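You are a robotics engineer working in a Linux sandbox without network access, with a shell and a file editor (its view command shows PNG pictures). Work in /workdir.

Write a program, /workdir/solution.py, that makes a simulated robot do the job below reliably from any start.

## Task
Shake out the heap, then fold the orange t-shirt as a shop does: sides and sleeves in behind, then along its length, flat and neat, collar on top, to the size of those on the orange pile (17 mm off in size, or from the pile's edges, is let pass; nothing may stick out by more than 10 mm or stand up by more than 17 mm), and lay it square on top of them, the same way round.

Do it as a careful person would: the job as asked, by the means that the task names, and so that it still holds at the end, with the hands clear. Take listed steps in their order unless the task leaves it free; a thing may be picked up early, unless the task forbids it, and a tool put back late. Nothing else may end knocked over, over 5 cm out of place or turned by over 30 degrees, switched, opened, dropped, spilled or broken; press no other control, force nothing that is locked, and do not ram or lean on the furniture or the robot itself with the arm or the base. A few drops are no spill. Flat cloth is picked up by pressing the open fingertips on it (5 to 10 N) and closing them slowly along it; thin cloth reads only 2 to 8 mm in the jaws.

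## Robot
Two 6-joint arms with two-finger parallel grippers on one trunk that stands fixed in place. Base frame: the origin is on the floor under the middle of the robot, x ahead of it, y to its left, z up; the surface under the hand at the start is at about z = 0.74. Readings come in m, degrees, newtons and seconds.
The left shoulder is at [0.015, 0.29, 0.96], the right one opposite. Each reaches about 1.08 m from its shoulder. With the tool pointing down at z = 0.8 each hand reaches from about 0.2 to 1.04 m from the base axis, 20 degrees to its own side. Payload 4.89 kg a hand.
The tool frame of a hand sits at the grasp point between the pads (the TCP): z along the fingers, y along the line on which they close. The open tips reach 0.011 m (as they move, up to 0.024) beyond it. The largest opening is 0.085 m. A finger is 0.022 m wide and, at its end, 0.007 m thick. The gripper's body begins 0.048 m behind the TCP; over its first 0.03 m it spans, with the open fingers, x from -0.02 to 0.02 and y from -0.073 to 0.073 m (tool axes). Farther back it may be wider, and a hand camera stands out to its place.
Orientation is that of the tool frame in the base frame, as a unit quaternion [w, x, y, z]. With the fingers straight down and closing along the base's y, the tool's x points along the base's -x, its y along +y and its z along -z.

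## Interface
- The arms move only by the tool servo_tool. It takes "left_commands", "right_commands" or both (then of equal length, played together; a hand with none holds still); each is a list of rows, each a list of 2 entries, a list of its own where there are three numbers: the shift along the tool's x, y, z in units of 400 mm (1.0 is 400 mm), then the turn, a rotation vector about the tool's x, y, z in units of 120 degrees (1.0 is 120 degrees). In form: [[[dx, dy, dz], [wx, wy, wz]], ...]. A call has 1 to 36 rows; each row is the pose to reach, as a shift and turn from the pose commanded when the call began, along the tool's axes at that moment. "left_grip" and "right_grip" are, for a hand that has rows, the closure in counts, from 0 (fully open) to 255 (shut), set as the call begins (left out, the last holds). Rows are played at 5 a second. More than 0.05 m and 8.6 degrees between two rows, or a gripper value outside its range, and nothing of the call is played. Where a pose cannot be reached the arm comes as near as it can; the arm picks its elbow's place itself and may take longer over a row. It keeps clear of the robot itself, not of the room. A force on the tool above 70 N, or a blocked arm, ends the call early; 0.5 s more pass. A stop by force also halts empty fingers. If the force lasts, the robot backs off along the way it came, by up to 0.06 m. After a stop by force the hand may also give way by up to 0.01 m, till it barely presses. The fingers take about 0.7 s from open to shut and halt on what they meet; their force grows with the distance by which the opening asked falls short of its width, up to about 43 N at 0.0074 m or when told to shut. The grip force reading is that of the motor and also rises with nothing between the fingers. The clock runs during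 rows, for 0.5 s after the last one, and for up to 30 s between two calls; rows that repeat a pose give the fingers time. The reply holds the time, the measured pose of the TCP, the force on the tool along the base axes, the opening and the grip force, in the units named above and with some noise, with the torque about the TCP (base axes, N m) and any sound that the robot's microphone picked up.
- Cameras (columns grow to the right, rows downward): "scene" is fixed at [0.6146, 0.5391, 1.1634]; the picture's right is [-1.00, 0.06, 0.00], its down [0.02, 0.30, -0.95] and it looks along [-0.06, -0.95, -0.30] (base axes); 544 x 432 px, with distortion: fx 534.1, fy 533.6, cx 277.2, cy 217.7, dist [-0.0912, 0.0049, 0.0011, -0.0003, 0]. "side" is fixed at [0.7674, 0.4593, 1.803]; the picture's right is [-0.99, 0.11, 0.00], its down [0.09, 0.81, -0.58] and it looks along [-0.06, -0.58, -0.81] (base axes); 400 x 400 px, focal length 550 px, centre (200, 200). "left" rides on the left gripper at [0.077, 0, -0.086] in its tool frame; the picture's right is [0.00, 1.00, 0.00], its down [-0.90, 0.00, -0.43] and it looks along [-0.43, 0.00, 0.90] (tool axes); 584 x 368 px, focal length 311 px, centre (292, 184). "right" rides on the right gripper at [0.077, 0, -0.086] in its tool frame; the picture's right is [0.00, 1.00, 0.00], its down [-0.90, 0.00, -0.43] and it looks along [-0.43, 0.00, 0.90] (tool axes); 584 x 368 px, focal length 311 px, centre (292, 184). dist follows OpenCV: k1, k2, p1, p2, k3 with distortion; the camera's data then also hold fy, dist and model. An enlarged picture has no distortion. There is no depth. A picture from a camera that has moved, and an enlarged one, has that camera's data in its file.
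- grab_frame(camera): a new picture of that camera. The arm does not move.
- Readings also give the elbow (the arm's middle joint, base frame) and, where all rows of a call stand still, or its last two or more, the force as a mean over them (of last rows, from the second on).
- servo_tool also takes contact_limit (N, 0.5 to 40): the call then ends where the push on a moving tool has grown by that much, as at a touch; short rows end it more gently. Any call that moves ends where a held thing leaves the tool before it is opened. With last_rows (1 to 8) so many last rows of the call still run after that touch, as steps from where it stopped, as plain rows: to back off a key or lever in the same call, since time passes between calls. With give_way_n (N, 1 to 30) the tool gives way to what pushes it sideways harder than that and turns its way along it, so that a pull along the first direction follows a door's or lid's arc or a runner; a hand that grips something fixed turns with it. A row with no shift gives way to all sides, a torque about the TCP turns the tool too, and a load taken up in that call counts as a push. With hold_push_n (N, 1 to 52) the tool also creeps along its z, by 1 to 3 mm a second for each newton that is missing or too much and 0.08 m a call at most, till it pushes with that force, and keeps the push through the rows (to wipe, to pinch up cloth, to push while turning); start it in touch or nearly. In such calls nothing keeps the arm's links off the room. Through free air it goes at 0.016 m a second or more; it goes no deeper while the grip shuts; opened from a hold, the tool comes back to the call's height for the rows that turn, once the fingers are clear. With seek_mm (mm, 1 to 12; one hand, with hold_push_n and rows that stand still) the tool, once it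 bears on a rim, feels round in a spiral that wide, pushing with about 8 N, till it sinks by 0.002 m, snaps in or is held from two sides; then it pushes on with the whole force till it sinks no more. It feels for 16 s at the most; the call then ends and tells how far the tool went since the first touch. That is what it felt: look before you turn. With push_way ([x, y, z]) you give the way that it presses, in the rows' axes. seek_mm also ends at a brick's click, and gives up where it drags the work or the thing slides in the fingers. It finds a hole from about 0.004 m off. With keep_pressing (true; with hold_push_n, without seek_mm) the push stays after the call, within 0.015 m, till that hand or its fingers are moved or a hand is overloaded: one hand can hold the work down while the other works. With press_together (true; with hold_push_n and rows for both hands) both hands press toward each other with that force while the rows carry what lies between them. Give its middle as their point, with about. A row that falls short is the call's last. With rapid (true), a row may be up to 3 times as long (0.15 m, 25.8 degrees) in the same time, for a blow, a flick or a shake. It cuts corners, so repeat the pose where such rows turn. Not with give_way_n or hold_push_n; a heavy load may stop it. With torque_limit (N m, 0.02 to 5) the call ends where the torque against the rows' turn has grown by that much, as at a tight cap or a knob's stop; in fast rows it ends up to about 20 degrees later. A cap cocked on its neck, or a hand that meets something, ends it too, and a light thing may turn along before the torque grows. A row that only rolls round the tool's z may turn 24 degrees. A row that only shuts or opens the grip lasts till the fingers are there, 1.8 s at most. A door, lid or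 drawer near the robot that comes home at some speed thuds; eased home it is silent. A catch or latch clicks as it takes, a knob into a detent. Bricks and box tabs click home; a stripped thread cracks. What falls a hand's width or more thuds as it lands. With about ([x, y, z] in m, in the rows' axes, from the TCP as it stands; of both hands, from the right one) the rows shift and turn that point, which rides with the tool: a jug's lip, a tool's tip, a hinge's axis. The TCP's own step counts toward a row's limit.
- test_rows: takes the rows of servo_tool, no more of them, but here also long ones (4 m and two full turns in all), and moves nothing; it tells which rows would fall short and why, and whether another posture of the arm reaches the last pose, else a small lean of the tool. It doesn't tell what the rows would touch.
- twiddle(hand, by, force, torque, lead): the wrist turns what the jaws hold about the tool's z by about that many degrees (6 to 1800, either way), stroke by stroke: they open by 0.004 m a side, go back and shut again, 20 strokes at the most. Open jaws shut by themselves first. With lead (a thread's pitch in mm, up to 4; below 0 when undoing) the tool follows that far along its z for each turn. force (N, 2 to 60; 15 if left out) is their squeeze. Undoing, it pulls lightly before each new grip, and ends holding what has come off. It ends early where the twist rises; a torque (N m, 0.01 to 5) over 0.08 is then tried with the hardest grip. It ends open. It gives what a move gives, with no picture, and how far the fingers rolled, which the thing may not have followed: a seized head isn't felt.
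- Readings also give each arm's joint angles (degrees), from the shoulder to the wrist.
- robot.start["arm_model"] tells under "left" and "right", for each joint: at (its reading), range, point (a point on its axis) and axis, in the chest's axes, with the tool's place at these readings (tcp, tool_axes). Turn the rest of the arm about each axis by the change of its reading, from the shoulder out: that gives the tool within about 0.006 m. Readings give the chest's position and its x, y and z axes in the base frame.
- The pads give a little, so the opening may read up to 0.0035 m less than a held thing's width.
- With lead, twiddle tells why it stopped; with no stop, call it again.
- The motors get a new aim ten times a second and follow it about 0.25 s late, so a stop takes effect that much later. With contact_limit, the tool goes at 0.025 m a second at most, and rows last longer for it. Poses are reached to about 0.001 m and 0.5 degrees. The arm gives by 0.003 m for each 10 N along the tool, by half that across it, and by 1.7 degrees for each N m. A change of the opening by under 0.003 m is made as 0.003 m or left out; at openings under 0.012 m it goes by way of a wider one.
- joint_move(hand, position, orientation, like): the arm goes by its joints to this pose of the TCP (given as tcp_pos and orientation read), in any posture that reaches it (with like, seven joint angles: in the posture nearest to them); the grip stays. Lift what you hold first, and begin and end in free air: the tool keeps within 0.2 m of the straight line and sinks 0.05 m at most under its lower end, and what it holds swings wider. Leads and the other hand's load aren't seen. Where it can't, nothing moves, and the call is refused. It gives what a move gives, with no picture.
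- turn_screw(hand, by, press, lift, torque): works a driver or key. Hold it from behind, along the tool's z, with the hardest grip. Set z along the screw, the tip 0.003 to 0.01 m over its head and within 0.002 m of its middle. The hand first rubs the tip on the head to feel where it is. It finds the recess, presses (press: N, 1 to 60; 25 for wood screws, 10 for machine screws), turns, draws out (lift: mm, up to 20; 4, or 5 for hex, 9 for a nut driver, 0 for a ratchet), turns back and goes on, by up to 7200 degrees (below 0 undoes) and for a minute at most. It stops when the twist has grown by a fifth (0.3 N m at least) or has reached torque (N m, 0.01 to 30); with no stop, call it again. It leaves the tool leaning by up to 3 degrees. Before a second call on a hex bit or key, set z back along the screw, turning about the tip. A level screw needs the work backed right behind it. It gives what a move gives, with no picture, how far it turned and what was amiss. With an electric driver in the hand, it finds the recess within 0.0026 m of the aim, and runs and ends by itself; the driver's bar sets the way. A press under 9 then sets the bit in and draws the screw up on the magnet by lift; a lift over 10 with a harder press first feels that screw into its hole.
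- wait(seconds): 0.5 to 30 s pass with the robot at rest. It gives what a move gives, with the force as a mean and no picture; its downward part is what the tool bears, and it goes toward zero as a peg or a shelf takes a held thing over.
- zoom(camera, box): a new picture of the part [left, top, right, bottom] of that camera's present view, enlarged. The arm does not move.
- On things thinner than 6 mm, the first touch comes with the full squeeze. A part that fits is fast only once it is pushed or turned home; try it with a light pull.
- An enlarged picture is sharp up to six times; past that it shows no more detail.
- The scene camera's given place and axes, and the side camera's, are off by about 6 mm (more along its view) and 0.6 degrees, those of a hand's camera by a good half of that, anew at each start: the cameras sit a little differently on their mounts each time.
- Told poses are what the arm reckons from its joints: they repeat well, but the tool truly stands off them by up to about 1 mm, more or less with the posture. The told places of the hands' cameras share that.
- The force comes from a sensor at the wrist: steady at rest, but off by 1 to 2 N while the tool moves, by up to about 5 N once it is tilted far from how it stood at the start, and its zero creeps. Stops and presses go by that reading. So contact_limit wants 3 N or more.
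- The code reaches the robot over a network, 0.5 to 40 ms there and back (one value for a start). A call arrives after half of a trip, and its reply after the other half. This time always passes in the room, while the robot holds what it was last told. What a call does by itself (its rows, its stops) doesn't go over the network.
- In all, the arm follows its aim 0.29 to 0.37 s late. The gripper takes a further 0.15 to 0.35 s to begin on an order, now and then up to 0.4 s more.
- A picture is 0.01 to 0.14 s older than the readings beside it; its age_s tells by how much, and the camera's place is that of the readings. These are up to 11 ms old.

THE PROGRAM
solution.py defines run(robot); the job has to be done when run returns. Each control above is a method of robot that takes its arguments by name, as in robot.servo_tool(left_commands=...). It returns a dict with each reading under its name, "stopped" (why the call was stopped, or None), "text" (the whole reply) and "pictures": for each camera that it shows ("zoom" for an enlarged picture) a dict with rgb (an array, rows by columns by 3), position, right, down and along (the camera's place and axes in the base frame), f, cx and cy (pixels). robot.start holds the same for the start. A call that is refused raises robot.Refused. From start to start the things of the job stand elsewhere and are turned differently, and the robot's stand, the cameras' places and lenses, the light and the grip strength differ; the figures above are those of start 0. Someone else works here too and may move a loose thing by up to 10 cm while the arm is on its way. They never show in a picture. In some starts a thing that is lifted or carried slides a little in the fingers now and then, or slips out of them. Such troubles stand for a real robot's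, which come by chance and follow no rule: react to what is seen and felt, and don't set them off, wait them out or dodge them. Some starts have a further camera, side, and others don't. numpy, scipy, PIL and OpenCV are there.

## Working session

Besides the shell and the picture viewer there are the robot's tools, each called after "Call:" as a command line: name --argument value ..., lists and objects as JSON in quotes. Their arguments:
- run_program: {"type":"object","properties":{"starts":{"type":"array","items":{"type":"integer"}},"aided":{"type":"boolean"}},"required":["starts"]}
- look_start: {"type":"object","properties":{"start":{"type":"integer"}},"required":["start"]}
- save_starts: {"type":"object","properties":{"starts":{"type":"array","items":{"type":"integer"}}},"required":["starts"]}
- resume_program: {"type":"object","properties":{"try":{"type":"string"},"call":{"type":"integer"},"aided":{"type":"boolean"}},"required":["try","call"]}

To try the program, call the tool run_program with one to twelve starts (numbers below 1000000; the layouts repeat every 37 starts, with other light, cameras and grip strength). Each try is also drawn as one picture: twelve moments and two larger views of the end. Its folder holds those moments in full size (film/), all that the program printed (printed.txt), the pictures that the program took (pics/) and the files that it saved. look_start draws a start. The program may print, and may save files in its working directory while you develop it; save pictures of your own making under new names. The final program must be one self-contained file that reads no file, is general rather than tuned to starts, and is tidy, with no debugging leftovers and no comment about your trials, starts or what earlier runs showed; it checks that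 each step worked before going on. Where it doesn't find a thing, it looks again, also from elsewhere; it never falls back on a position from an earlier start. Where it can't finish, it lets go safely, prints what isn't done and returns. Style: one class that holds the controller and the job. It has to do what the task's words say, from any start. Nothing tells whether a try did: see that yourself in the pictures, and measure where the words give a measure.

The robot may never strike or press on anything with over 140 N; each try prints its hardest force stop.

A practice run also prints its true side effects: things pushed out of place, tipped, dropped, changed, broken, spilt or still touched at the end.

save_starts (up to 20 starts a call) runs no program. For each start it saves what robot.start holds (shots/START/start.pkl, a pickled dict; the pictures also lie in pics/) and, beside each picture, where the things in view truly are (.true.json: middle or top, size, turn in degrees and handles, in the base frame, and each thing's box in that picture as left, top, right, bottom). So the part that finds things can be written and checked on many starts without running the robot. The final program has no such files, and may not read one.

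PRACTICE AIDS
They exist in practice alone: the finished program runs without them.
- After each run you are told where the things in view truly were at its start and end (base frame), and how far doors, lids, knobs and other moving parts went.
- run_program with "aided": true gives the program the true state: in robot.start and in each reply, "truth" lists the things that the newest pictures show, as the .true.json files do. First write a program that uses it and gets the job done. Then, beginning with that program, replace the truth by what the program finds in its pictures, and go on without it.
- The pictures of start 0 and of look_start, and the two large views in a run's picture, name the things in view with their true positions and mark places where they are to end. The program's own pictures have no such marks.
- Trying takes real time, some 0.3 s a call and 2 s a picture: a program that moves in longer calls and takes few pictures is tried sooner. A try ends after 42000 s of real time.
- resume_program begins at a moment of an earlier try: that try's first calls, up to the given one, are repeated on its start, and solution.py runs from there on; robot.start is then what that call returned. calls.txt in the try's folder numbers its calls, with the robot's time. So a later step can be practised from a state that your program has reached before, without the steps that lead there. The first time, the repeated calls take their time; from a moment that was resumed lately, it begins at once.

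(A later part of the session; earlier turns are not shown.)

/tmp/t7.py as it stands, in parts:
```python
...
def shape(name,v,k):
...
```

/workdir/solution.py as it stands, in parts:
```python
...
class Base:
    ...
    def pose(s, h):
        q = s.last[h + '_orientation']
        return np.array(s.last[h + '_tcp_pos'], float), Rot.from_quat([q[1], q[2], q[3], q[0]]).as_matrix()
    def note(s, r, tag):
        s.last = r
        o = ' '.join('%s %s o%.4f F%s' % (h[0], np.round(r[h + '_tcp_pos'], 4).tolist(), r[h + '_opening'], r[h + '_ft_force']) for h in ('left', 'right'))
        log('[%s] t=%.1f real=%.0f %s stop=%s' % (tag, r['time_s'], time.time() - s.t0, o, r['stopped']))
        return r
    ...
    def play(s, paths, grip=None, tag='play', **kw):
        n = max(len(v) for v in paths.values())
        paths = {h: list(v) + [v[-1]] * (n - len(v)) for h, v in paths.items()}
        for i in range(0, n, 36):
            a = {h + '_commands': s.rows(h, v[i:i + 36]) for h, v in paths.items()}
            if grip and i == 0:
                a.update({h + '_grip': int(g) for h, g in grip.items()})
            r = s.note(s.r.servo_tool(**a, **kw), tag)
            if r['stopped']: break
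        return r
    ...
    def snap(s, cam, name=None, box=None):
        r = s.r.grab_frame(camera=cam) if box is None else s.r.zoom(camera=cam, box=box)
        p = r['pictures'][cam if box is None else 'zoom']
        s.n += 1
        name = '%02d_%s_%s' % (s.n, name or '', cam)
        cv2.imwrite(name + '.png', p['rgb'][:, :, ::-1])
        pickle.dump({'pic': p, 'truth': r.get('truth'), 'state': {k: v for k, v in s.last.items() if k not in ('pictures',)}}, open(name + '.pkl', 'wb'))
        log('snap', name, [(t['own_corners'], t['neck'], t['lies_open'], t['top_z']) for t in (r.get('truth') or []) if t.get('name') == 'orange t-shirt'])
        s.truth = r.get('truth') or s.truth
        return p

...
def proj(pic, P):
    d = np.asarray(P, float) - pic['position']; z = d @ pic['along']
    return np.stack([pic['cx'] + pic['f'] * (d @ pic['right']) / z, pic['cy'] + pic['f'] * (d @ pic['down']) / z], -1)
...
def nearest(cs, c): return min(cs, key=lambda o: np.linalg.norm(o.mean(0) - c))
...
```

View /tmp/a.png

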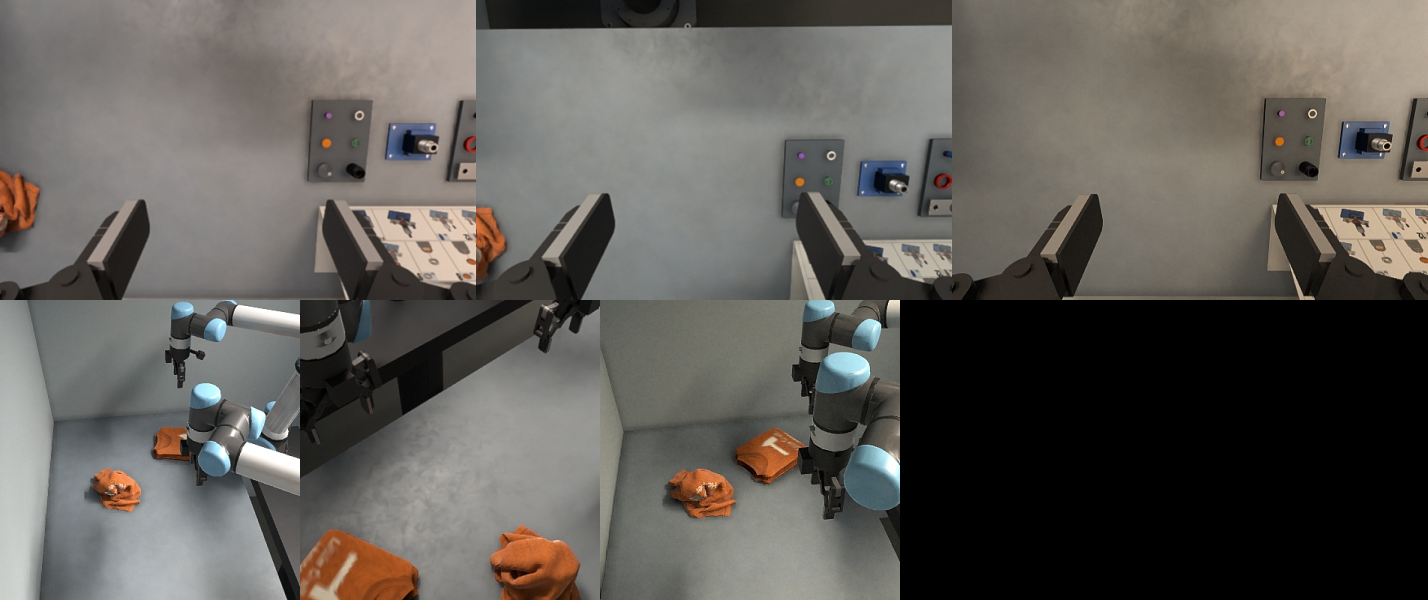

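```bash
mkdir -p /workdir/src; cd /workdir; cat > src/main.py <<'E'
"""Shake out an orange t-shirt, fold it as a shop does and lay it on the orange pile.

A hand's pose is [x, y, height, yaw, lean x, lean y]: the place of the shut fingertips with their
height over the table, the turn about the vertical (at 0 the jaws close along y) and the way in
which the hand's body leans, in degrees. A track is a list of such poses. An outline is a
counter-clockwise ring of points in the base frame's x and y, 2 mm apart.
"""
import itertools

import cv2
import numpy as np
from scipy.ndimage import gaussian_filter, gaussian_filter1d, maximum_filter1d, median_filter
from scipy.spatial import cKDTree
from scipy.spatial.transform import Rotation

HANDS = ('left', 'right')
TABLE = 0.74
FINGERTIP = 0.023                               # shut fingertips beyond the TCP
CAMERA = np.array([0.077, 0.0, -0.086])         # hand camera in the tool frame
FULL_OPENING = 0.085
SHOULDER = {'left': np.array([0.06, 0.42, 0.96]), 'right': np.array([0.06, -0.42, 0.96])}
UPPER_ARM, FOREARM = 0.425, 0.392
SPACING = 0.002                                 # between the points of an outline
SHIRT_WIDTH, SHIRT_LENGTH = 0.32, 0.44          # body of the shirt, lying flat
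WORK_X = 0.59                                   # how far ahead the shirt is folded
OFF_SIZE, STICK_OUT, STAND_UP = 0.017, 0.010, 0.017


class ShirtFolder:
    """The controller of both arms and the job that they do."""

    def __init__(self, robot):
        self.robot = robot
        self.state = robot.start
        self.yaw = dict.fromkeys(HANDS, 0.0)
        self.camera_turn = dict.fromkeys(HANDS)
        self.wall = -0.55
        self.pile = None
        self.work = None
        self.shirt_place = None
        self.shaken = False

    # ------------------------------------------------------------------ plane geometry

    @staticmethod
    def unit(vector):
        return vector / np.linalg.norm(vector)

    @staticmethod
    def across(vector):
        """The vector turned a quarter turn to the left."""
        return np.array([-vector[1], vector[0]])

    @staticmethod
    def heading(degrees):
        return np.array([np.cos(np.radians(degrees)), np.sin(np.radians(degrees))])

    @staticmethod
    def angle(vector, start=(1.0, 0.0)):
        """Degrees from start to vector, counter-clockwise."""
        return np.degrees(np.arctan2(start[0] * vector[1] - start[1] * vector[0], np.dot(start, vector)))

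    @staticmethod
    def line_through(points):
        """A point and the direction of the line that fits the points, outliers aside."""
        fit = cv2.fitLine((points * 1000).astype(np.float32), cv2.DIST_HUBER, 2, 0.01, 0.01).ravel()
        return fit[2:].astype(float) / 1000, fit[:2].astype(float)

    @staticmethod
    def crossing(first, second):
        along = np.linalg.solve(np.stack([first[1], -second[1]], 1), second[0] - first[0])
        return first[0] + along[0] * first[1]

    @staticmethod
    def middle(outline):
        moments = cv2.moments(outline.astype(np.float32))
        return np.array([moments['m10'], moments['m01']]) / moments['m00']

    def rim(self, outline, through, way):
        """The outline's farthest point along way on the line through the given point."""
        aside = np.abs((outline - through) @ self.across(way))
        near = outline[aside <= aside.min() + 1.5 * SPACING]
        return through + way * ((near - through) @ way).max()

    # ------------------------------------------------------------------ model of the arms

    def pose(self, place, height, closing=None, lean=(0.0, 0.0)):
        """A pose whose jaws close along the given direction."""
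        yaw = 0.0 if closing is None else self.angle(closing, (0.0, 1.0))
        return np.array([*place, height, yaw, *lean])

    @staticmethod
    def frame(pose):
        """The TCP's place and the tool's axes at a pose."""
        turn = (Rotation.from_rotvec([-pose[5], pose[4], 0.0], degrees=True)
                * Rotation.from_euler('z', pose[3], degrees=True))
        axes = turn.as_matrix() * [-1.0, 1.0, -1.0]
        return np.array([pose[0], pose[1], TABLE + 0.002 + pose[2]]) - FINGERTIP * axes[:, 2], axes

    def measured_frame(self, hand):
        axes = Rotation.from_quat(np.roll(self.state[hand + '_orientation'], -1)).as_matrix()
        return np.array(self.state[hand + '_tcp_pos'], float), axes

    def measured_pose(self, hand):
        tcp, axes = self.measured_frame(hand)
        tip, body = tcp + FINGERTIP * axes[:, 2], -axes[:, 2]
        lean = body[:2] / np.sinc(np.arccos(min(1.0, body[2])) / np.pi)
        upright = Rotation.from_rotvec([lean[1], -lean[0], 0.0]).apply(axes[:, 1])
        yaw = self.yaw[hand] + self.angle(upright[:2], self.heading(self.yaw[hand] + 90))
        return np.array([tip[0], tip[1], tip[2] - TABLE - 0.002, yaw, *np.degrees(lean)])

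    def arm(self, hand, pose):
        """The room that is left at a pose, in m, and balls that cover the arm."""
        tcp, axes = self.frame(pose)
        side, shoulder, fingers = (1 if hand == 'right' else -1), SHOULDER[hand], axes[:, 2]
        wrist = tcp - 0.242 * fingers
        way = (wrist - shoulder)[:2]
        pan = self.angle(way) - side * np.degrees(np.arcsin(min(1.0, 0.134 / np.linalg.norm(way))))
        ahead = np.append(self.heading(pan), 0.0)
        inward = side * np.array([-ahead[1], ahead[0], 0.0])
        link = self.unit(side * np.cross(fingers, inward))
        joint = wrist - 0.1 * link - 0.127 * inward
        out, up = (joint - shoulder) @ ahead, joint[2] - shoulder[2]
        span = np.hypot(out, up)
        bend = (UPPER_ARM ** 2 + span ** 2 - FOREARM ** 2) / (2 * UPPER_ARM * span)
        lift = np.arctan2(up, out) + np.arccos(np.clip(bend, -1, 1))
        elbow = shoulder + UPPER_ARM * (np.cos(lift) * ahead + [0.0, 0.0, np.sin(lift)])
        camera, knuckles = tcp + axes @ CAMERA, tcp - 0.06 * fingers
        starts, ends, radii = map(np.array, zip(
            (shoulder + 0.138 * inward, elbow + 0.138 * inward, 0.055),
            (elbow + 0.15 * inward, elbow, 0.06),
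            (elbow, joint, 0.042),
            (joint - 0.02 * inward, joint + 0.127 * inward, 0.045),
            (joint + 0.127 * inward - 0.02 * link, wrist, 0.045),
            (wrist - 0.02 * fingers, tcp - 0.11 * fingers, 0.045),
            (camera, camera - 0.01 * fingers, 0.028),
            (knuckles - 0.04 * axes[:, 1], knuckles + 0.04 * axes[:, 1], 0.025),
            (knuckles, tcp + 0.01 * fingers, 0.02)))
        balls = (starts[:, None] + np.linspace(0, 1, 10)[:, None] * (ends - starts)[:, None]).reshape(-1, 3)
        radii = np.repeat(radii, 10)
        roll = np.degrees(np.arctan2(np.cross(axes[:, 0], link) @ fingers, -link @ axes[:, 0]))
        roll += 360 * np.round((pan - pose[3] - roll) / 360)
        room = {'reach': UPPER_ARM + FOREARM - span, 'roll': (175 - abs(roll)) / 500,
                'wall': (balls[:, 1] - radii).min() - self.wall,
                'table': (balls[:-10, 2] - radii[:-10]).min() - TABLE}
        return room, balls, radii

    def room(self, poses):
        """The least room that both arms have at their poses, to each other and to their limits."""
        (left, left_balls, left_radii), (right, right_balls, right_radii) = (
            self.arm(hand, poses[hand]) for hand in HANDS)
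        gaps = np.linalg.norm(left_balls[:, None] - right_balls, axis=2) - left_radii[:, None] - right_radii
        limits = min(*left.values(), *right.values())
        return min(gaps.min(), limits + 0.03 if limits > 0 else limits)

    def leaned(self, hand, pose, only=None):
        """The pose, leaned as far as it takes to be in reach and off the wall (along only, if given)."""
        pose = np.array(pose, float)
        for _ in range(45):
            room = self.arm(hand, pose)[0]
            if room['reach'] < 0.012:
                way = self.unit(SHOULDER[hand][:2] - pose[:2])
            elif room['wall'] < 0.03:
                way = np.array([0.0, 1.0])
            else:
                break
            lean = pose[4:] + 2 * (way if only is None else only * np.sign(way @ only))
            if np.linalg.norm(lean) > (62 if only is None else 32):
                break
            pose[4:] = lean
        return pose

    def plan(self, first, second, spread=4):
        """Share two tracks, each begun with a pinch, between the hands. Gives them and their room."""
        best = (-np.inf, None, None)
        for tracks in ((first, second), (second, first)):
            choices = []
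            for hand, track in zip(HANDS, tracks):
                pinch = self.leaned(hand, track[0], self.heading(track[0][3]))
                track = np.array([pinch] + [self.leaned(hand, pose) for pose in track[1:]])
                turned = [track + [0, 0, 0, turn, 0, 0] for turn in (-360, -180, 0, 180, 360)]
                choices.append([track for track in turned if np.abs(track[:, 3]).max() < 200])
            for pair in itertools.product(*choices):
                shares = np.linspace(0, 1, spread if len(first) < 8 else 2)[:-1]
                dense = [[a + (b - a) * share for a, b in zip(track, track[1:]) for share in shares]
                         + [track[-1]] for track in pair]
                room = min(self.room(dict(zip(HANDS, poses))) for poses in zip(*dense))
                effort = sum(np.abs(track[:, 3]).max() + 4 * np.linalg.norm(track[0, 4:]) for track in pair)
                score = min(room, 0.04) - 3e-5 * effort
                if score > best[0]:
                    best = (score, [dict(zip(HANDS, poses)) for poses in zip(*pair)], room)
        return best[1], best[2]

    # ------------------------------------------------------------------ moving

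    def steps(self, waypoints, speed=0.046):
        """Poses of the moving hands, one for each row, from where they are through the waypoints."""
        here = {hand: self.measured_pose(hand) for hand in HANDS if any(hand in way for way in waypoints)}
        rows = []
        for waypoint in waypoints:
            change = {hand: waypoint.get(hand, pose) - pose for hand, pose in here.items()}
            count = int(max(1, *(np.ceil(max(np.linalg.norm(by[:3]) / speed,
                                             (abs(by[3]) + np.linalg.norm(by[4:])) / 8))
                                 for by in change.values())))
            rows += [{hand: here[hand] + change[hand] * (row + 1) / count for hand in here}
                     for row in range(count)]
            here = rows[-1]
        return rows

    def play(self, rows, opening=None, **options):
        """Play rows of poses. False if the robot stopped on the way."""
        for first in range(0, len(rows), 36):
            part, order = rows[first:first + 36], dict(options)
            for hand in part[0]:
                tcp, axes = self.measured_frame(hand)
                order[hand + '_commands'] = [
                    [(axes.T @ (place - tcp) / 0.4).tolist(),
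                     (Rotation.from_matrix(axes.T @ turn).as_rotvec(degrees=True) / 120).tolist()]
                    for place, turn in (self.frame(row[hand]) for row in part)]
                if opening is not None:
                    order[hand + '_grip'] = round(255 * (1 - opening / FULL_OPENING))
                self.yaw[hand] = (self.measured_pose(hand)[3] + part[-1][hand][3]) / 2
            self.state = self.robot.servo_tool(**order)
            for hand in part[0]:
                self.yaw[hand] = self.measured_pose(hand)[3]
            if self.state['stopped']:
                return False
        return True

    def move(self, *waypoints, speed=0.046, rest=0, **options):
        rows = self.steps(waypoints, speed)
        return self.play(rows + rows[-1:] * rest, **options)

    def here(self, hands=HANDS, up=0.0):
        return {hand: self.measured_pose(hand) + [0, 0, up, 0, 0, 0] for hand in hands}

    def aside(self, hand):
        """A pose at which the hand is out of the other's way."""
        return self.leaned(hand, self.pose((0.47, 0.38 if hand == 'left' else -0.33), 0.3))

    def travel(self, goal, opening=None):
        """Bring empty hands to the goal by the simplest way that keeps the arms apart."""
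        for _ in range(3):
            here = self.here()
            goal = {**here, **goal}
            aside = {hand: self.aside(hand) for hand in HANDS}
            routes = [[goal]] + [[{hand: goal[hand]}, goal] for hand in HANDS]
            for leave in [{hand: aside[hand]} for hand in HANDS] + [aside]:
                routes += [[leave, goal]] + [[leave, {hand: goal[hand]}, goal] for hand in HANDS]
            routes += [[{hand: aside[hand]}, aside, {last: goal[last]}, goal] for hand in HANDS for last in HANDS]
            enough = min(0.035, self.room(here) - 0.003, self.room(goal) - 0.003)
            best = (-np.inf, None)
            for route in routes:
                rows = [{hand: self.leaned(hand, pose) for hand, pose in row.items()}
                        for row in self.steps(route, 0.04)]
                best = max(best, (min(map(self.room, rows)), rows[:-1]), key=lambda option: option[0])
                if best[0] >= enough:
                    break
            if self.move(*best[1], goal, speed=0.047, rest=1, opening=opening):
                return
            self.move(self.here(up=0.04))
        raise RuntimeError('the arms cannot get to where they are needed')

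    def holding(self, hands=HANDS):
        return [hand for hand in hands if 0.0007 < self.state[hand + '_opening'] < 0.02]

    def pinch(self, poses, opening, shirt, hover=0.11):
        """Press the open fingertips on the cloth and shut them. False unless every hand holds."""
        def raised(by):
            return {hand: pose + [0, 0, by, 0, 0, 0] for hand, pose in poses.items()}

        self.travel({hand: self.leaned(hand, pose) for hand, pose in raised(hover).items()}, opening)
        if not all(self.still_there(hand, pose[:2], shirt) for hand, pose in poses.items()):
            return False
        if (self.move(raised(0.05), raised(0.014)) and self.move(poses, rest=2, hold_push_n=7)):
            self.play([self.here(poses)] * 3, opening=0.0, hold_push_n=7)
            if len(self.holding(poses)) == len(poses):
                return True
        self.let_go(poses)
        return False

    def carry(self, *waypoints, **options):
        """Move the held cloth. False if a hand lost it or the robot stopped."""
        hands = waypoints[-1].keys()
        return self.move(*waypoints, **options) and len(self.holding(hands)) == len(hands)

    def let_go(self, hands=HANDS, opening=0.04):
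        """Open the fingers, draw them out of the cloth along themselves and rise."""
        here = self.here(hands)
        out = {hand: pose - [*(0.035 * self.frame(pose)[1][:, 2]), 0, 0, 0] for hand, pose in here.items()}
        above = {hand: self.leaned(hand, pose + [0, 0, 0.08, 0, 0, 0]) for hand, pose in out.items()}
        self.play([here] * 4 + self.steps([out], 0.013), opening=opening)
        self.move(above)

    # ------------------------------------------------------------------ seeing

    def picture(self, hand, box=None):
        """A picture of a hand's camera, with the camera's axes corrected."""
        if box is None:
            picture = self.robot.grab_frame(camera=hand)['pictures'][hand]
        else:
            picture = self.robot.zoom(camera=hand, box=box)['pictures']['zoom']
        axes = np.array([picture['right'], picture['down'], picture['along']], float)
        if self.camera_turn[hand] is not None:
            tool = self.measured_frame(hand)[1]
            axes = Rotation.from_rotvec(tool @ self.camera_turn[hand]).apply(axes)
        return {'rgb': picture['rgb'], 'place': np.array(picture['position'], float), 'axes': axes,
                'f': picture['f'], 'centre': np.array([picture['cx'], picture['cy']])}

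    @staticmethod
    def pixels(picture, points, height):
        points = np.concatenate([points, np.full(points.shape[:-1] + (1,), TABLE + height)], -1)
        rays = (points - picture['place']) @ picture['axes'].T
        return picture['centre'] + picture['f'] * rays[..., :2] / rays[..., 2:]

    @staticmethod
    def places(picture, pixels, height):
        rays = np.c_[(pixels - picture['centre']) / picture['f'], np.ones(len(pixels))] @ picture['axes']
        return picture['place'][:2] + rays[:, :2] * (TABLE + height - picture['place'][2]) / rays[:, 2:]

    @staticmethod
    def grid(centre, half, step):
        ticks = np.arange(-half, half + step / 2, step)
        return np.stack(np.meshgrid(centre[0] + ticks, centre[1] + ticks, indexing='ij'), -1)

    def sample(self, picture, layer, points, height):
        """The values of a layer of the picture at a grid of points; nan outside the picture."""
        pixels = (self.pixels(picture, points, height) - 0.5).astype(np.float32)
        return cv2.remap(layer.astype(np.float32), pixels, None, cv2.INTER_LINEAR, borderValue=np.nan)

    @staticmethod
    def orange(picture):
        """How orange each pixel is, against the grey of the room: over 0 on the cloth."""
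        rgb = cv2.GaussianBlur(picture['rgb'].astype(np.float32), (0, 0), 0.7)
        pale = ((rgb[..., 0] - rgb[..., 2]) < 0.16 * rgb.sum(2)) & (rgb.sum(2) > 120)
        grey = np.median(rgb[pale], axis=0) if pale.sum() > 500 else np.ones(3)
        red, green, blue = np.moveaxis(rgb * grey.mean() / grey, 2, 0)
        total = red + green + blue + 20
        return np.minimum((red - blue) / total - 0.24, (red - 1.25 * green) / total)

    @staticmethod
    def brightness(picture):
        return np.log(picture['rgb'].sum(2, dtype=np.float32) + 10)

    def things(self, picture, height):
        """The orange things in a picture, each with its outline and the points of its white print."""
        orange = cv2.resize(self.orange(picture), None, fx=2, fy=2) > 0
        bright = cv2.resize(self.brightness(picture), None, fx=2, fy=2)
        found = []
        for ring in cv2.findContours(orange.astype(np.uint8), cv2.RETR_EXTERNAL, cv2.CHAIN_APPROX_NONE)[0]:
            outline = self.places(picture, (ring[:, 0] + 0.5) / 2, height)
            area = cv2.contourArea(outline.astype(np.float32), True)
            if abs(area) < 0.006:
                continue
            filled = cv2.drawContours(np.zeros(orange.shape, np.uint8), [ring], 0, 1, -1) > 0
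            white = filled & ~orange & (bright > np.median(bright[filled & orange]) + 0.1)
            outline = self.evenly(outline if area > 0 else outline[::-1])
            found.append({'outline': outline, 'area': abs(area), 'middle': self.middle(outline),
                          'print': self.places(picture, (np.argwhere(white)[::4, ::-1] + 0.5) / 2, height),
                          'print area': abs(area) * white.sum() / filled.sum(), 'height': height})
        return found

    @staticmethod
    def evenly(ring):
        ring = np.vstack([ring, ring[:1]])
        way = np.r_[0, np.cumsum(np.linalg.norm(np.diff(ring, axis=0), axis=1))]
        for _ in range(2):
            ticks = np.arange(0, way[-1], SPACING / 4)
            ring = np.stack([np.interp(ticks, way, column) for column in ring.T], 1)
            ring = gaussian_filter1d(ring, 2, axis=0, mode='wrap')
            way = np.r_[0, np.cumsum(np.linalg.norm(np.diff(ring, axis=0), axis=1))]
        return ring[::4]

    def seen_whole(self, picture, thing):
        """Whether a thing keeps clear of the picture's borders and of the open fingers."""
        column, row = np.abs(self.pixels(picture, thing['outline'], thing['height']) - [292, 0]).T
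        return not np.any((column > 289) | (row < 3) | (row > 365) | ((row > 222) & (column > 103)))

    def viewpoint(self, hand, place, height, yaw=0.0, lean=12.0):
        """The pose that puts the hand's camera over a place, looking nearly straight down."""
        pose = np.array([0.0, 0.0, 0.0, yaw, *(lean * self.heading(yaw))])
        for _ in range(2):
            tcp, axes = self.frame(pose)
            pose[:3] += np.array([*place, TABLE + height]) - tcp - axes @ CAMERA
            pose = self.leaned(hand, pose)
        return pose

    def view(self, hand, place, height, **posture):
        other = HANDS[hand == 'left']
        self.travel({hand: self.viewpoint(hand, place, height, **posture), other: self.aside(other)},
                    FULL_OPENING)
        return self.picture(hand)

    def close_up(self, hand, picture, points, height):
        """An enlarged picture of the part of the present view that holds the points."""
        pixels = self.pixels(picture, points, height)
        size = picture['rgb'].shape[1::-1]
        box = np.r_[np.clip(pixels.min(0) - 10, 0, np.subtract(size, 40)), np.clip(pixels.max(0) + 10, 40, size)]
        return self.picture(hand, [int(value) for value in box])

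    def look(self, hand, place, height, level, wanted):
        """A sharp view of the wanted thing nearest to a place, from over it. None if there is none."""
        for last in (False, False, True):
            picture = self.view(hand, place - [0.17 * (height - level), 0], height)
            found = [thing for thing in self.things(picture, level) if wanted(thing)]
            if not found:
                return None
            thing = min(found, key=lambda thing: np.linalg.norm(thing['middle'] - place))
            centre = (thing['outline'].min(0) + thing['outline'].max(0)) / 2
            if last or (self.seen_whole(picture, thing) and np.linalg.norm(centre - place) < 0.06):
                picture = self.close_up(hand, picture, thing['outline'], level)
                return min(self.things(picture, level) or [thing],
                           key=lambda sharp: np.linalg.norm(sharp['middle'] - thing['middle']))
            if not self.seen_whole(picture, thing):
                height = min(height + 0.05, 0.63)
            place = centre

    def calibrate(self, hand, place, height, level):
        """Find the camera's error from how the scene shifts when the camera is turned on the spot."""
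        points, step, views = self.grid(place, 0.09, 0.001), 0.001, []
        for yaw in (100.0, 0.0):
            picture = self.view(hand, place, height, yaw=yaw, lean=16.0)
            picture = self.close_up(hand, picture, points.reshape(-1, 2), level)
            patch = self.sample(picture, self.brightness(picture), points, level)
            patch = np.nan_to_num(patch, nan=np.nanmean(patch))
            views.append((gaussian_filter(patch, 1.2) - gaussian_filter(patch, 6), self.measured_frame(hand)[1]))
        match = cv2.matchTemplate(views[0][0], views[1][0][25:-25, 25:-25], cv2.TM_CCOEFF_NORMED)
        shift = (np.array(np.unravel_index(match.argmax(), match.shape)) - 25) * step
        self.camera_turn[hand] = np.zeros(3)
        if match.max() > 0.4 and np.abs(shift).max() < 0.023:
            effect = (height - level) * np.array([[0, -1, 0], [1, 0, 0]]) @ (views[0][1] - views[1][1])
            level_axes = views[1][1][:2].T
            self.camera_turn[hand] = level_axes @ np.linalg.solve(effect @ level_axes, -shift)

    def heights(self, hand, place, level, half):
        """Points round a place, the height of the surface at each and how orange it is there."""
        points, pictures = self.grid(place, half, 0.0015), []
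        for offset in ((-0.09, 0.0), (-0.05, 0.09), (0.0, 0.0)):
            picture = self.view(hand, place + offset, level + 0.36, lean=16.0)
            pictures.append(self.close_up(hand, picture, points.reshape(-1, 2), level))
        levels = np.arange(max(-0.004, level - 0.05), level + 0.05, 0.001)
        layers, scores = [self.brightness(picture) for picture in pictures], []
        for height in levels:
            details = []
            for picture, layer in zip(pictures, layers):
                patch = np.nan_to_num(self.sample(picture, layer, points, height), nan=layer.mean())
                detail = gaussian_filter(patch, 0.5) - gaussian_filter(patch, 2)
                details.append(detail / np.sqrt(gaussian_filter(detail ** 2, 2) + 1e-5))
            scores.append(gaussian_filter(sum(a * b for a, b in itertools.combinations(details, 2)), 2.5))
        surface = median_filter(levels[np.argmax(scores, 0)], 7)
        return points, surface, self.sample(pictures[-1], self.orange(pictures[-1]), points, level)

    def still_there(self, hand, place, thing):
        """Whether the cloth round a place under the hand lies as it did when it was looked at."""
        picture, points = self.picture(hand), self.grid(place, 0.024, 0.004)
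        seen = self.sample(picture, self.orange(picture), points, thing['height']) > 0
        ring = thing['outline'].astype(np.float32)
        depth = np.array([cv2.pointPolygonTest(ring, tuple(point), True) for point in points.reshape(-1, 2)])
        seen = seen.ravel()
        return np.mean(((depth > 0.008) & ~seen) | ((depth < -0.012) & seen)) < 0.2

    def find_wall(self, picture, limit):
        """The y of the side wall: the faint straight line at its foot, to the right of the limit."""
        xs, ys = np.arange(0.36, 0.68, 0.004), np.arange(limit - 0.36, limit + 0.04, 0.002)
        points = np.stack(np.meshgrid(xs, ys, indexing='ij'), -1)
        patch = self.sample(picture, self.brightness(picture), points, 0.0)
        patch[self.sample(picture, self.orange(picture), points, 0.0) > -0.1] = np.nan
        groove = gaussian_filter1d(patch, 6, axis=1, truncate=2) - gaussian_filter1d(patch, 1.5, axis=1)
        depth = np.percentile(np.nan_to_num(groove), 35, axis=0) * (ys < limit)
        return ys[depth.argmax()] + 0.008 if depth.max() > 0.006 else limit - 0.01

    # ------------------------------------------------------------------ reading outlines

    def box(self, thing, toward):
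        """The thing's rectangle, squared to its long sides, with its way nearest to toward."""
        outline = thing['outline']
        centre, _, turn = cv2.minAreaRect(outline.astype(np.float32))
        way = max((self.heading(turn + 90 * quarter) for quarter in range(4)), key=lambda way: way @ toward)
        along, aside = (outline - centre) @ way, (outline - centre) @ self.across(way)
        inner = np.abs(along) < along.max() - 0.035
        sides = [self.line_through(outline[inner & (aside * side > 0)]) for side in (1, -1)]
        way = self.unit(sum(direction * np.sign(direction @ way) for _, direction in sides))
        axes = np.array([way, self.across(way)])
        low, high = (outline @ axes.T).min(0), (outline @ axes.T).max(0)
        return {**thing, 'centre': (low + high) / 2 @ axes, 'way': way, 'length': high[0] - low[0],
                'width': high[1] - low[1], 'body width': (sides[0][0] - sides[1][0]) @ axes[1]}

    @staticmethod
    def looks_folded(thing):
        size = sorted(cv2.minAreaRect(thing['outline'].astype(np.float32))[1])
        return 0.14 < size[0] and size[1] < 0.3 and thing['area'] > 0.83 * size[0] * size[1]

    def is_shirt(self, thing):
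        """Whether a thing is, or holds, the loose shirt and is not just the pile."""
        return not (self.looks_folded(thing) and thing['area'] < 1.35 * self.pile['area']
                    and np.linalg.norm(thing['middle'] - self.pile['middle']) < 0.15)

    def corners(self, outline):
        """The outline's corners, each with the direction into the cloth and its sharpness in degrees."""
        back, ahead = np.roll(outline, 8, 0) - outline, np.roll(outline, -8, 0) - outline
        turn = np.array([self.angle(leaving, -coming) for coming, leaving in zip(back, ahead)])
        peaks = np.flatnonzero((turn == maximum_filter1d(turn, 17, mode='wrap')) & (turn > 30))
        return [(outline[i], self.unit(self.unit(back[i]) + self.unit(ahead[i])), turn[i]) for i in peaks]

    def find_hem(self, outline):
        """The hem with the sides that rise square from it, and the way up the shirt; or None."""
        count, side = len(outline), 85
        first, span = np.meshgrid(np.arange(count), np.arange(135, 200, 2), indexing='ij')
        start, end = outline[first], outline[(first + span) % count]
        width = np.linalg.norm(end - start, axis=2) + 1e-9
        rise = (end - start)[..., ::-1] * [-1, 1] / width[..., None] * side * SPACING
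        misfit = (np.linalg.norm(outline[(first - side) % count] - start - rise, axis=2)
                  + np.linalg.norm(outline[(first + span + side) % count] - end - rise, axis=2)
                  + np.abs(width - SHIRT_WIDTH) + 0.5 * (span * SPACING - width))
        best = np.unravel_index(misfit.argmin(), misfit.shape)
        if misfit[best] > 0.12:
            return None
        first, last = first[best], first[best] + span[best]
        hem, *sides = (self.line_through(outline[np.arange(*stretch) % count]) for stretch in (
            (first + 10, last - 10), (first - side, first - 12), (last + 12, last + side)))
        ends = [self.crossing(hem, side) for side in sides]
        up = self.across(self.unit(ends[1] - ends[0]))
        return {'ends': ends, 'middle': (ends[0] + ends[1]) / 2, 'up': up, 'misfit': misfit[best]}

    def neck(self, outline, hem):
        """The place between the collar's two points."""
        aside, rise = (outline - hem['middle']) @ self.across(hem['up']), (outline - hem['middle']) @ hem['up']
        middle = np.mean([np.percentile(aside[np.abs(rise - 0.2) < 0.02], share) for share in (20, 80)])
        return np.mean([outline[np.argmax(rise * ((aside - middle) * side > 0.025))] for side in (1, -1)], 0)

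    # ------------------------------------------------------------------ finding the things

    def survey(self):
        """Find the pile, the wall beside it and the loose shirt, and choose a free place to fold."""
        pile = heap = None
        for place in ((0.5, -0.3), (0.52, -0.12), (0.45, -0.42), (0.5, 0.05), (0.4, -0.25)):
            picture = self.view('right', np.array(place), 0.61, lean=16.0)
            for thing in self.things(picture, 0.02):
                if self.looks_folded(thing) and self.seen_whole(picture, thing) and pile is None:
                    pile = thing
                    self.wall = self.find_wall(picture, thing['outline'][:, 1].min())
                elif pile is None or np.linalg.norm(thing['middle'] - pile['middle']) > 0.1:
                    heap = thing if heap is None or thing['area'] > heap['area'] else heap
            if pile and heap and np.linalg.norm(heap['middle'] - pile['middle']) < 0.1:
                heap = None
            if pile and heap:
                break
        else:
            raise RuntimeError('the pile or the loose shirt is not to be seen')
        self.calibrate('right', pile['middle'], 0.42, 0.02)
        self.pile = {**pile, 'top': float(np.median(self.heights('right', pile['middle'], 0.045, 0.05)[1]))}
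        self.measure_pile()
        self.shirt_place = heap['middle']

    def measure_pile(self):
        """Find where the pile's top shirt lies and which way its collar points."""
        top = self.pile['top']
        for height in (top + 0.36, 0.6):
            pile = self.look('right', self.pile['middle'], height, top - 0.008,
                             lambda thing: self.looks_folded(thing) or not self.seen_near(thing, self.shirt_place))
            if pile and self.looks_folded(pile):
                break
        else:
            raise RuntimeError('the pile is not to be seen')
        _, size, turn = cv2.minAreaRect(pile['outline'].astype(np.float32))
        box = self.box(pile, self.heading(turn + 90 * (size[1] > size[0])))
        collar = box['way'] * np.sign((box['centre'] - box['middle']) @ box['way'])
        self.pile = {**self.box(pile, collar), 'top': top}
        self.work = np.array([WORK_X, np.clip(pile['outline'][:, 1].max() + 0.28, 0.04, 0.25)])

    @staticmethod
    def seen_near(thing, place):
        return place is not None and np.linalg.norm(thing['middle'] - place) < 0.1

    def look_at_shirt(self, height=0.58, level=0.004):
        """Look at the loose shirt where it was left, or else wherever it has got to."""
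        for place in (self.shirt_place, self.work, np.array([0.68, -0.2]), self.pile['middle']):
            hand = 'left' if place[1] > -0.02 else 'right'
            shirt = self.look(hand, place, height, level, self.is_shirt)
            if shirt and self.camera_turn[hand] is None:
                self.calibrate(hand, shirt['middle'], 0.5, level)
                shirt = self.look(hand, place, height, level, self.is_shirt)
            if shirt:
                self.shirt_place = (shirt['outline'].min(0) + shirt['outline'].max(0)) / 2
                return shirt
            height = 0.58
        raise RuntimeError('the loose shirt is not to be seen')

    # ------------------------------------------------------------------ opening the shirt

    def abreast(self, pinches, stations, half=None):
        """Two tracks from the pinches through stations of (middle, height, way that the pair faces)."""
        gap = pinches[0][:2] - pinches[1][:2]
        facing = -self.across(self.unit(gap))
        tracks = [[pinch] for pinch in pinches]
        for track, side in zip(tracks, (1, -1)):
            for middle, height, way, *spread in stations:
                place = middle + side * self.across(way) * (spread[0] if spread else np.linalg.norm(gap) / 2)
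                track.append(np.array([*place, height, track[0][3] + self.angle(way, facing), *track[0][4:]]))
        return tracks

    def shake(self):
        """Jerk the hanging shirt down and up twice."""
        rows = [self.here(up=by) for by in (-0.07, -0.07, 0.0, 0.0, -0.07, -0.07, 0.0, 0.0, 0.0)]
        return self.play(rows, rapid=True) and len(self.holding()) == 2

    def put_down(self):
        """After a mishap, trail whatever is still held over the free place and let go of it."""
        if self.holding():
            ahead, here = np.array([1.0, 0.0]), self.here()
            way = [{hand: self.leaned(hand, [*(self.work + along * ahead + side * self.across(ahead)),
                                             height, here[hand][3], 0, 0])
                    for hand, side in zip(HANDS, (0.15, -0.15))} for along, height in ((0.14, 0.36), (-0.17, 0.015))]
            for waypoint in [self.here(up=0.08)] + way:
                self.move(waypoint) or self.move(waypoint)
            self.shirt_place = self.work
        self.let_go()

    def shake_out(self, shirt, choice):
        """Take the shirt by two far corners, stretch and shake it, and trail it down toward the robot."""
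        ahead = np.array([1.0, 0.0])
        pairs = sorted(itertools.combinations(self.corners(shirt['outline']), 2), key=lambda pair: -(
            min(np.linalg.norm(pair[0][0] - pair[1][0]), 0.5) + 2e-4 * sum(min(end[2], 85) for end in pair)))
        for pair in pairs[choice % len(pairs):][:4]:
            pair = sorted(pair, key=lambda corner: -corner[0][1])
            pinches = [self.end_pinch(hand, corner, inward) for hand, (corner, inward, _) in zip(HANDS, pair)]
            middle, gap = (pinches[0][:2] + pinches[1][:2]) / 2, pinches[0][:2] - pinches[1][:2]
            start, wide = max(np.linalg.norm(gap) / 2, 0.12), max(np.linalg.norm(gap) / 2, 0.215)
            way, room = self.plan(*self.abreast(pinches, [
                (middle + 0.15 * (self.work - middle), 0.15, -self.across(self.unit(gap)), start),
                (self.work + 0.08 * ahead, 0.41, ahead, start), (self.work + 0.08 * ahead, 0.41, ahead, wide),
                (self.work + 0.15 * ahead, 0.36, ahead, wide), (self.work - 0.17 * ahead, 0.015, ahead, wide)]))
            if room > 0.005:
                break
        else:
            return
        if not self.pinch(way[0], 0.045, shirt, hover=0.15):
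            return
        if self.carry(*way[1:3]):
            self.move(way[3], contact_limit=5)
            slack = {hand: (pose - way[3][hand]) * [0, 1, 0, 0, 0, 0] for hand, pose in self.here().items()}
            if (len(self.holding()) == 2 and self.shake()
                    and self.carry(*({hand: poses[hand] + slack[hand] for hand in HANDS} for poses in way[4:]))):
                self.shaken, self.shirt_place = True, self.work - 0.03 * ahead
                return self.let_go()
        self.put_down()

    def end_pinch(self, hand, corner, inward):
        """A pinch of a corner, across it unless the hand has to lean too far for that."""
        options = []
        for turn in (0, 30, -30, 60, -60, 90):
            pose = self.pose(corner + 0.019 * inward, 0.003, self.heading(self.angle(inward) + turn))
            leaned = self.leaned(hand, pose, self.heading(pose[3]))
            room = self.arm(hand, leaned)[0]
            options.append((min(room['reach'], room['wall'] - 0.018) < 0.01,
                            np.linalg.norm(leaned[4:]) + 0.25 * abs(turn), turn, pose))
        return min(options)[-1]

    def hang_by_hem(self, shirt, hem):
        """Lift the shirt by its hem's ends and trail it down on its front, if it can be collar nearest."""
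        up, along = hem['up'], self.unit(hem['ends'][1] - hem['ends'][0])
        rise = (shirt['print'] - hem['middle']) @ up
        face_up = len(rise) and shirt['print area'] * np.mean(rise < 0.225) > 2e-4
        front = up if face_up else -up
        pinches = [self.pose(self.rim(shirt['outline'], end + side * 0.02 * along, -up) + 0.013 * up, 0.003, up)
                   for end, side in zip(hem['ends'], (1, -1))]
        pinches.sort(key=lambda pinch: -pinch[:2] @ self.across(front))
        for turn in (0, 90, -90):
            way = self.heading(turn)
            if abs(self.angle(way, front)) > 125:
                continue
            poses, room = self.plan(*self.abreast(pinches, [
                (hem['middle'] + 0.05 * up, 0.14, front), (self.work - 0.14 * way, 0.47, way),
                (self.work - 0.25 * way, 0.465, way), (self.work + 0.2 * way, 0.01, way)]))
            if room > 0.005:
                break
        else:
            return False
        if self.pinch(poses[0], 0.042, shirt):
            if self.carry(*poses[1:3]) and self.shake() and self.carry(*poses[3:]):
                self.shirt_place = self.work
                self.let_go()
            else:
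                self.put_down()
        return True

    def lies_flat(self, shirt, hem):
        """Whether the shirt lies wide open on its front at the free place, its collar toward the robot."""
        neck = self.neck(shirt['outline'], hem)
        return (hem['misfit'] < 0.06 and shirt['print area'] < 1e-4
                and abs(np.linalg.norm(neck - hem['middle']) - SHIRT_LENGTH) < 0.02
                and abs(self.angle(-hem['up'])) < 15 and abs(self.angle(neck - hem['middle'], hem['up'])) < 7
                and np.linalg.norm((neck + hem['middle']) / 2 - self.work) < 0.07)

    def open_out(self):
        """Shake the shirt out and lay it flat on its front. Gives its view and its hem."""
        shakes = hangs = 0
        for _ in range(12):
            shirt = self.look_at_shirt(0.58 if self.shaken else 0.48)
            hem = self.find_hem(shirt['outline']) if self.shaken else None
            if hem and self.lies_flat(shirt, hem):
                return shirt, hem
            if hem and hangs < 4 and self.hang_by_hem(shirt, hem):
                hangs += 1
            else:
                self.shake_out(shirt, shakes // 2)
                shakes, hangs = shakes + 1, 0
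        raise RuntimeError('the shirt does not come to lie flat')

    # ------------------------------------------------------------------ folding

    def fold(self, shirt, tracks, opening):
        """Pinch and turn over a part of the shirt. None if it is not picked up, False if it is lost."""
        way, room = self.plan(*tracks)
        if room < 0.005:
            return False
        if not self.pinch(way[0], opening, shirt):
            return None
        done = self.carry(*way[1:], rest=1)
        self.let_go(opening=0.03)
        return done

    def fold_side(self, shirt, crease, up, out, bite):
        """Fold a side and its sleeve in over the line that runs up the shirt from crease."""
        outline = shirt['outline']
        rise, reach = (outline - crease) @ up, (outline - crease) @ out
        hem = self.rim(outline, crease + up * (rise[reach > 0.02].min() + 0.027), out)
        sleeve = outline[np.argmax((reach + 0.25 * rise) * (rise > 0.2))]
        tracks = []
        for place, arch, drop in ((hem - bite * out, 0.025, 0.012), (sleeve - bite * out, 0.055, 0.018)):
            way = 2 * ((place - crease) @ out - 0.0075)
            tracks.append([self.pose(place - share * way * out,
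                                     np.interp(share, (0, 0.3, 0.65, 1), (0.003, arch, arch, drop)),
                                     out, -20 * min(1.0, share / 0.7) * out) for share in np.linspace(0, 1, 13)])
        return self.fold(shirt, tracks, 0.042)

    def side_edge(self, shirt, crease, up, out):
        """The line of a folded side, and how far the cloth strays from it."""
        rise, reach = ((shirt['outline'] - crease) @ way for way in (up, out))
        edge = shirt['outline'][(rise > 0.03) & (rise < SHIRT_LENGTH - 0.06) & (reach > -0.07)]
        point, direction = self.line_through(edge)
        direction *= np.sign(direction @ up)
        start = point + direction * ((crease - point) @ direction)
        return start, direction, np.abs((edge - point) @ self.across(direction)).max()

    def fold_sides(self, shirt, hem):
        """Fold both sides in to the pile's width. Gives the strip, or None if it went wrong."""
        width = self.pile['body width'] - 0.004
        up = self.unit(self.neck(shirt['outline'], hem) - hem['middle'])
        out = -self.across(up)
        crease = hem['middle'] + out * width / 2
        for _ in range(2):
            for bite in (0.012, 0.015, 0.018):
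                folded = self.fold_side(shirt, crease, up, out, bite)
                shirt = self.look_at_shirt()
                if folded is not None:
                    break
            if not folded:
                return None
            edge, direction, stray = self.side_edge(shirt, crease, up, out)
            if stray > 0.015 or abs((edge - crease) @ out) > 0.025 or abs(self.angle(direction, up)) > 6:
                return None
            up, out = direction, -self.across(direction) * np.sign(self.across(direction) @ out)
            crease = edge + out * width
        strip = self.box(shirt, up)
        return strip if abs(strip['body width'] - width) < 0.015 else None

    def fold_in_half(self, strip):
        """Turn the collar half over onto the hem half. Gives the bundle, or None if it went wrong."""
        for bite in (0.018, 0.022, 0.026):
            up, tracks = strip['way'], []
            crease = strip['centre'] + up * (strip['length'] / 2 - self.pile['length'] - 0.006)
            for side in (1, -1):
                line = crease + side * self.across(up) * (strip['body width'] / 2 - 0.018)
                radius = (self.rim(strip['outline'], line, up) - line) @ up - bite - 0.011
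                tracks.append([self.pose(line + up * (0.011 + radius * np.cos(turn)),
                                         0.003 + 0.004 * turn + 0.75 * radius * np.sin(turn), up, -3 * turn * up)
                               for turn in np.linspace(0, np.pi, 19)])
            folded = self.fold(strip, tracks, 0.046)
            if folded is not None:
                break
            strip = self.box(self.look_at_shirt(), up)
        if not folded:
            return None
        self.shirt_place = crease - up * self.pile['length'] / 2
        bundle = self.box(self.look_at_shirt(0.42, 0.015), -up)
        return bundle if self.fits(bundle) else None

    def fits(self, bundle):
        return (abs(bundle['length'] - self.pile['length']) < 0.03 and bundle['print area'] > 5e-4
                and abs(bundle['width'] - self.pile['width']) < 0.03)

    # ------------------------------------------------------------------ onto the pile

    def lay_on_pile(self, bundle):
        """Hang the bundle from its fold and trail it down onto the pile, collar end first."""
        way, pile, base = bundle['way'], self.pile, bundle['height'] - 0.015
        lean = self.across(way)
        pinches = [self.pose(self.rim(bundle['outline'], bundle['centre'] + side * lean * 0.072, -way)
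                             + 0.008 * way, base + 0.008, way, tilt * lean) for side, tilt in ((1, 24), (-1, 14))]
        middle = (pinches[0][:2] + pinches[1][:2]) / 2
        end = pile['centre'] - pile['way'] * (pile['length'] / 2 - 0.015)
        stations = [(middle + 0.05 * way, base + 0.1, way), (middle + 0.1 * way, pile['top'] + 0.245, way)]
        stations += [(end + along * pile['way'], pile['top'] + height, pile['way'])
                     for along, height in ((0.225, 0.245), (0.13, 0.13), (0.03, 0.032), (0.0, 0.01))]
        poses, room = self.plan(*self.abreast(pinches, stations))
        if room < 0:
            raise RuntimeError('the pile is out of reach')
        if not self.pinch(poses[0], 0.05, bundle):
            return False
        if not (self.carry(*poses[1:4], speed=0.035, rest=3) and self.carry(*poses[4:], speed=0.025, rest=1)):
            self.put_down()
            return False
        self.let_go()
        return True

    # ------------------------------------------------------------------ the job

    def job(self):
        self.survey()
        for _ in range(1):
            strip = self.fold_sides(*self.open_out())
            bundle = strip and self.fold_in_half(strip)
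            if bundle:
                self.measure_pile()
                if self.lay_on_pile(bundle):
                    return
        raise RuntimeError('the shirt is not folded neatly')

    def run(self):
        try:
            self.job()
        except (RuntimeError, self.robot.Refused) as trouble:
            print(f'Not done: {trouble}.')


def run(robot):
    ShirtFolder(robot).run()
E
cat > src/devtail.py <<'E'


# ======================================================================== development harness
import os, re, sys, time, pickle, inspect, traceback
_LOG = open('log.txt', 'a')
def log(*a): print(*a, file=_LOG, flush=True)
START = int((re.search(r'start(\d+)', os.getcwd()) or [0, -1])[1])
def brief(v):
    if isinstance(v, dict): return {k: brief(x) for k, x in v.items() if k not in ('outline', 'print', 'rgb')}
    if isinstance(v, (list, tuple)): return [brief(x) for x in v] if len(v) < 5 else '...'
    if isinstance(v, np.ndarray): return v.round(4).tolist() if v.size < 10 else '...'
    return round(float(v), 4) if isinstance(v, (float, np.floating)) else v
class Spy:
    def __init__(s, robot): s.r = robot; s.n = 0; s.k = 0; s.t0 = time.time(); s.start = robot.start; s.Refused = robot.Refused; s.truth = None
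    def where(s): return '>'.join(f.function for f in inspect.stack(0)[2:12][::-1] if f.function not in ('play', 'move', 'wrapped', 'run', 'job', 'picture', '<genexpr>', '<module>', '_run_code', '_run_module_code', 'run_path', '_run_module_as_main'))[-60:]
    def servo_tool(s, **a):
        r = s.r.servo_tool(**a); s.k += 1
        log('#%d [%s] t=%.1f real=%.0f' % (s.k, s.where(), r['time_s'], time.time() - s.t0), *['%s %s o%.4f F%s' % (h[0], np.round(r[h + '_tcp_pos'], 3).tolist(), r[h + '_opening'], r[h + '_ft_force']) for h in HANDS], 'STOP ' + r['stopped'] if r['stopped'] else '')
        return r
    def seen(s, r):
        s.k += 1
        if r.get('truth'): s.truth = r['truth']
        return r
    def grab_frame(s, **a): return s.seen(s.r.grab_frame(**a))
    def zoom(s, **a): return s.seen(s.r.zoom(**a))
    def wait(s, **a): return s.seen(s.r.wait(**a))
class Dev(ShirtFolder):
    def __init__(s, robot): super().__init__(Spy(robot)); s.n = 0; s.last_pic = None
    def save(s, name, **data):
        s.n += 1; f = '%02d_%s' % (s.n, name)
        pickle.dump(dict(data, truth=s.robot.truth, call=s.robot.k, pile=s.pile, work=s.work, wall=s.wall, turn=dict(s.camera_turn)), open(f + '.pkl', 'wb'))
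        T = [t for t in s.robot.truth or [] if t['name'] == 'orange t-shirt']
        log('saved', f, 'call', s.robot.k, [(t['own_corners'], t['neck'], t['lies_open'], t['top_z']) for t in T])
    def picture(s, hand, box=None):
        s.last_pic = super().picture(hand, box); return s.last_pic
    def look(s, *a):
        t = super().look(*a); s.save('look_' + inspect.stack(0)[2].function.replace('wrapped', inspect.stack(0)[3].function).replace('_', ''), pic=s.last_pic, thing=t); return t
    def find_wall(s, picture, limit):
        s.save('wall', pic=picture, limit=limit); return super().find_wall(picture, limit)
    def still_there(s, hand, place, thing):
        ok = super().still_there(hand, place, thing); s.save('hover', pic=s.last_pic, place=place, thing=thing, ok=ok)
        if not ok: log('NOT THERE', hand, place)
        return ok
    def heights(s, *a):
        r = super().heights(*a); s.save('heights', pic=s.last_pic, result=r); return r
    def snap(s, cam):
        try: p = s.robot.grab_frame(camera=cam)['pictures'][cam]
        except Exception: return
        s.n += 1; cv2.imwrite('%02d_%s.png' % (s.n, cam), p['rgb'][:, :, ::-1]); s.save('snap')
def _trace(name):
    f = getattr(Dev, name)
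    def wrapped(s, *a, **k):
        r = f(s, *a, **k); log('=', name, brief(r[1]) if name == 'plan' else brief(r)); return r
    setattr(Dev, name, wrapped)
for _n in ('plan', 'find_wall', 'find_hem', 'lies_flat', 'side_edge', 'box', 'pinch', 'fold', 'fits', 'lay_on_pile', 'fold_sides'):
    if hasattr(Dev, _n): _trace(_n)
E
cat > src/x1.py <<'E'
def run(robot):
    s = Dev(robot); s.run(); log('pile', brief(s.pile), brief(s.camera_turn))
    if s.pile:
        s.look('right', s.pile['middle'], s.pile['top'] + 0.38, s.pile['top'] + 0.01, lambda t: True); s.snap('scene')
        s.heights('right', s.pile['centre'], s.pile['top'] + 0.015, 0.14)
E
cat > build.sh <<'E'
#!/bin/sh
cd /workdir; if [ -n "$1" ]; then cat src/main.py src/devtail.py src/$1.py > solution.py; else cp src/main.py solution.py; fi
E
chmod +x build.sh; ./build.sh x1; python -c "import ast;ast.parse(open('/workdir/solution.py').read())"; wc -l src/main.py
```

```text
838 src/main.py
```

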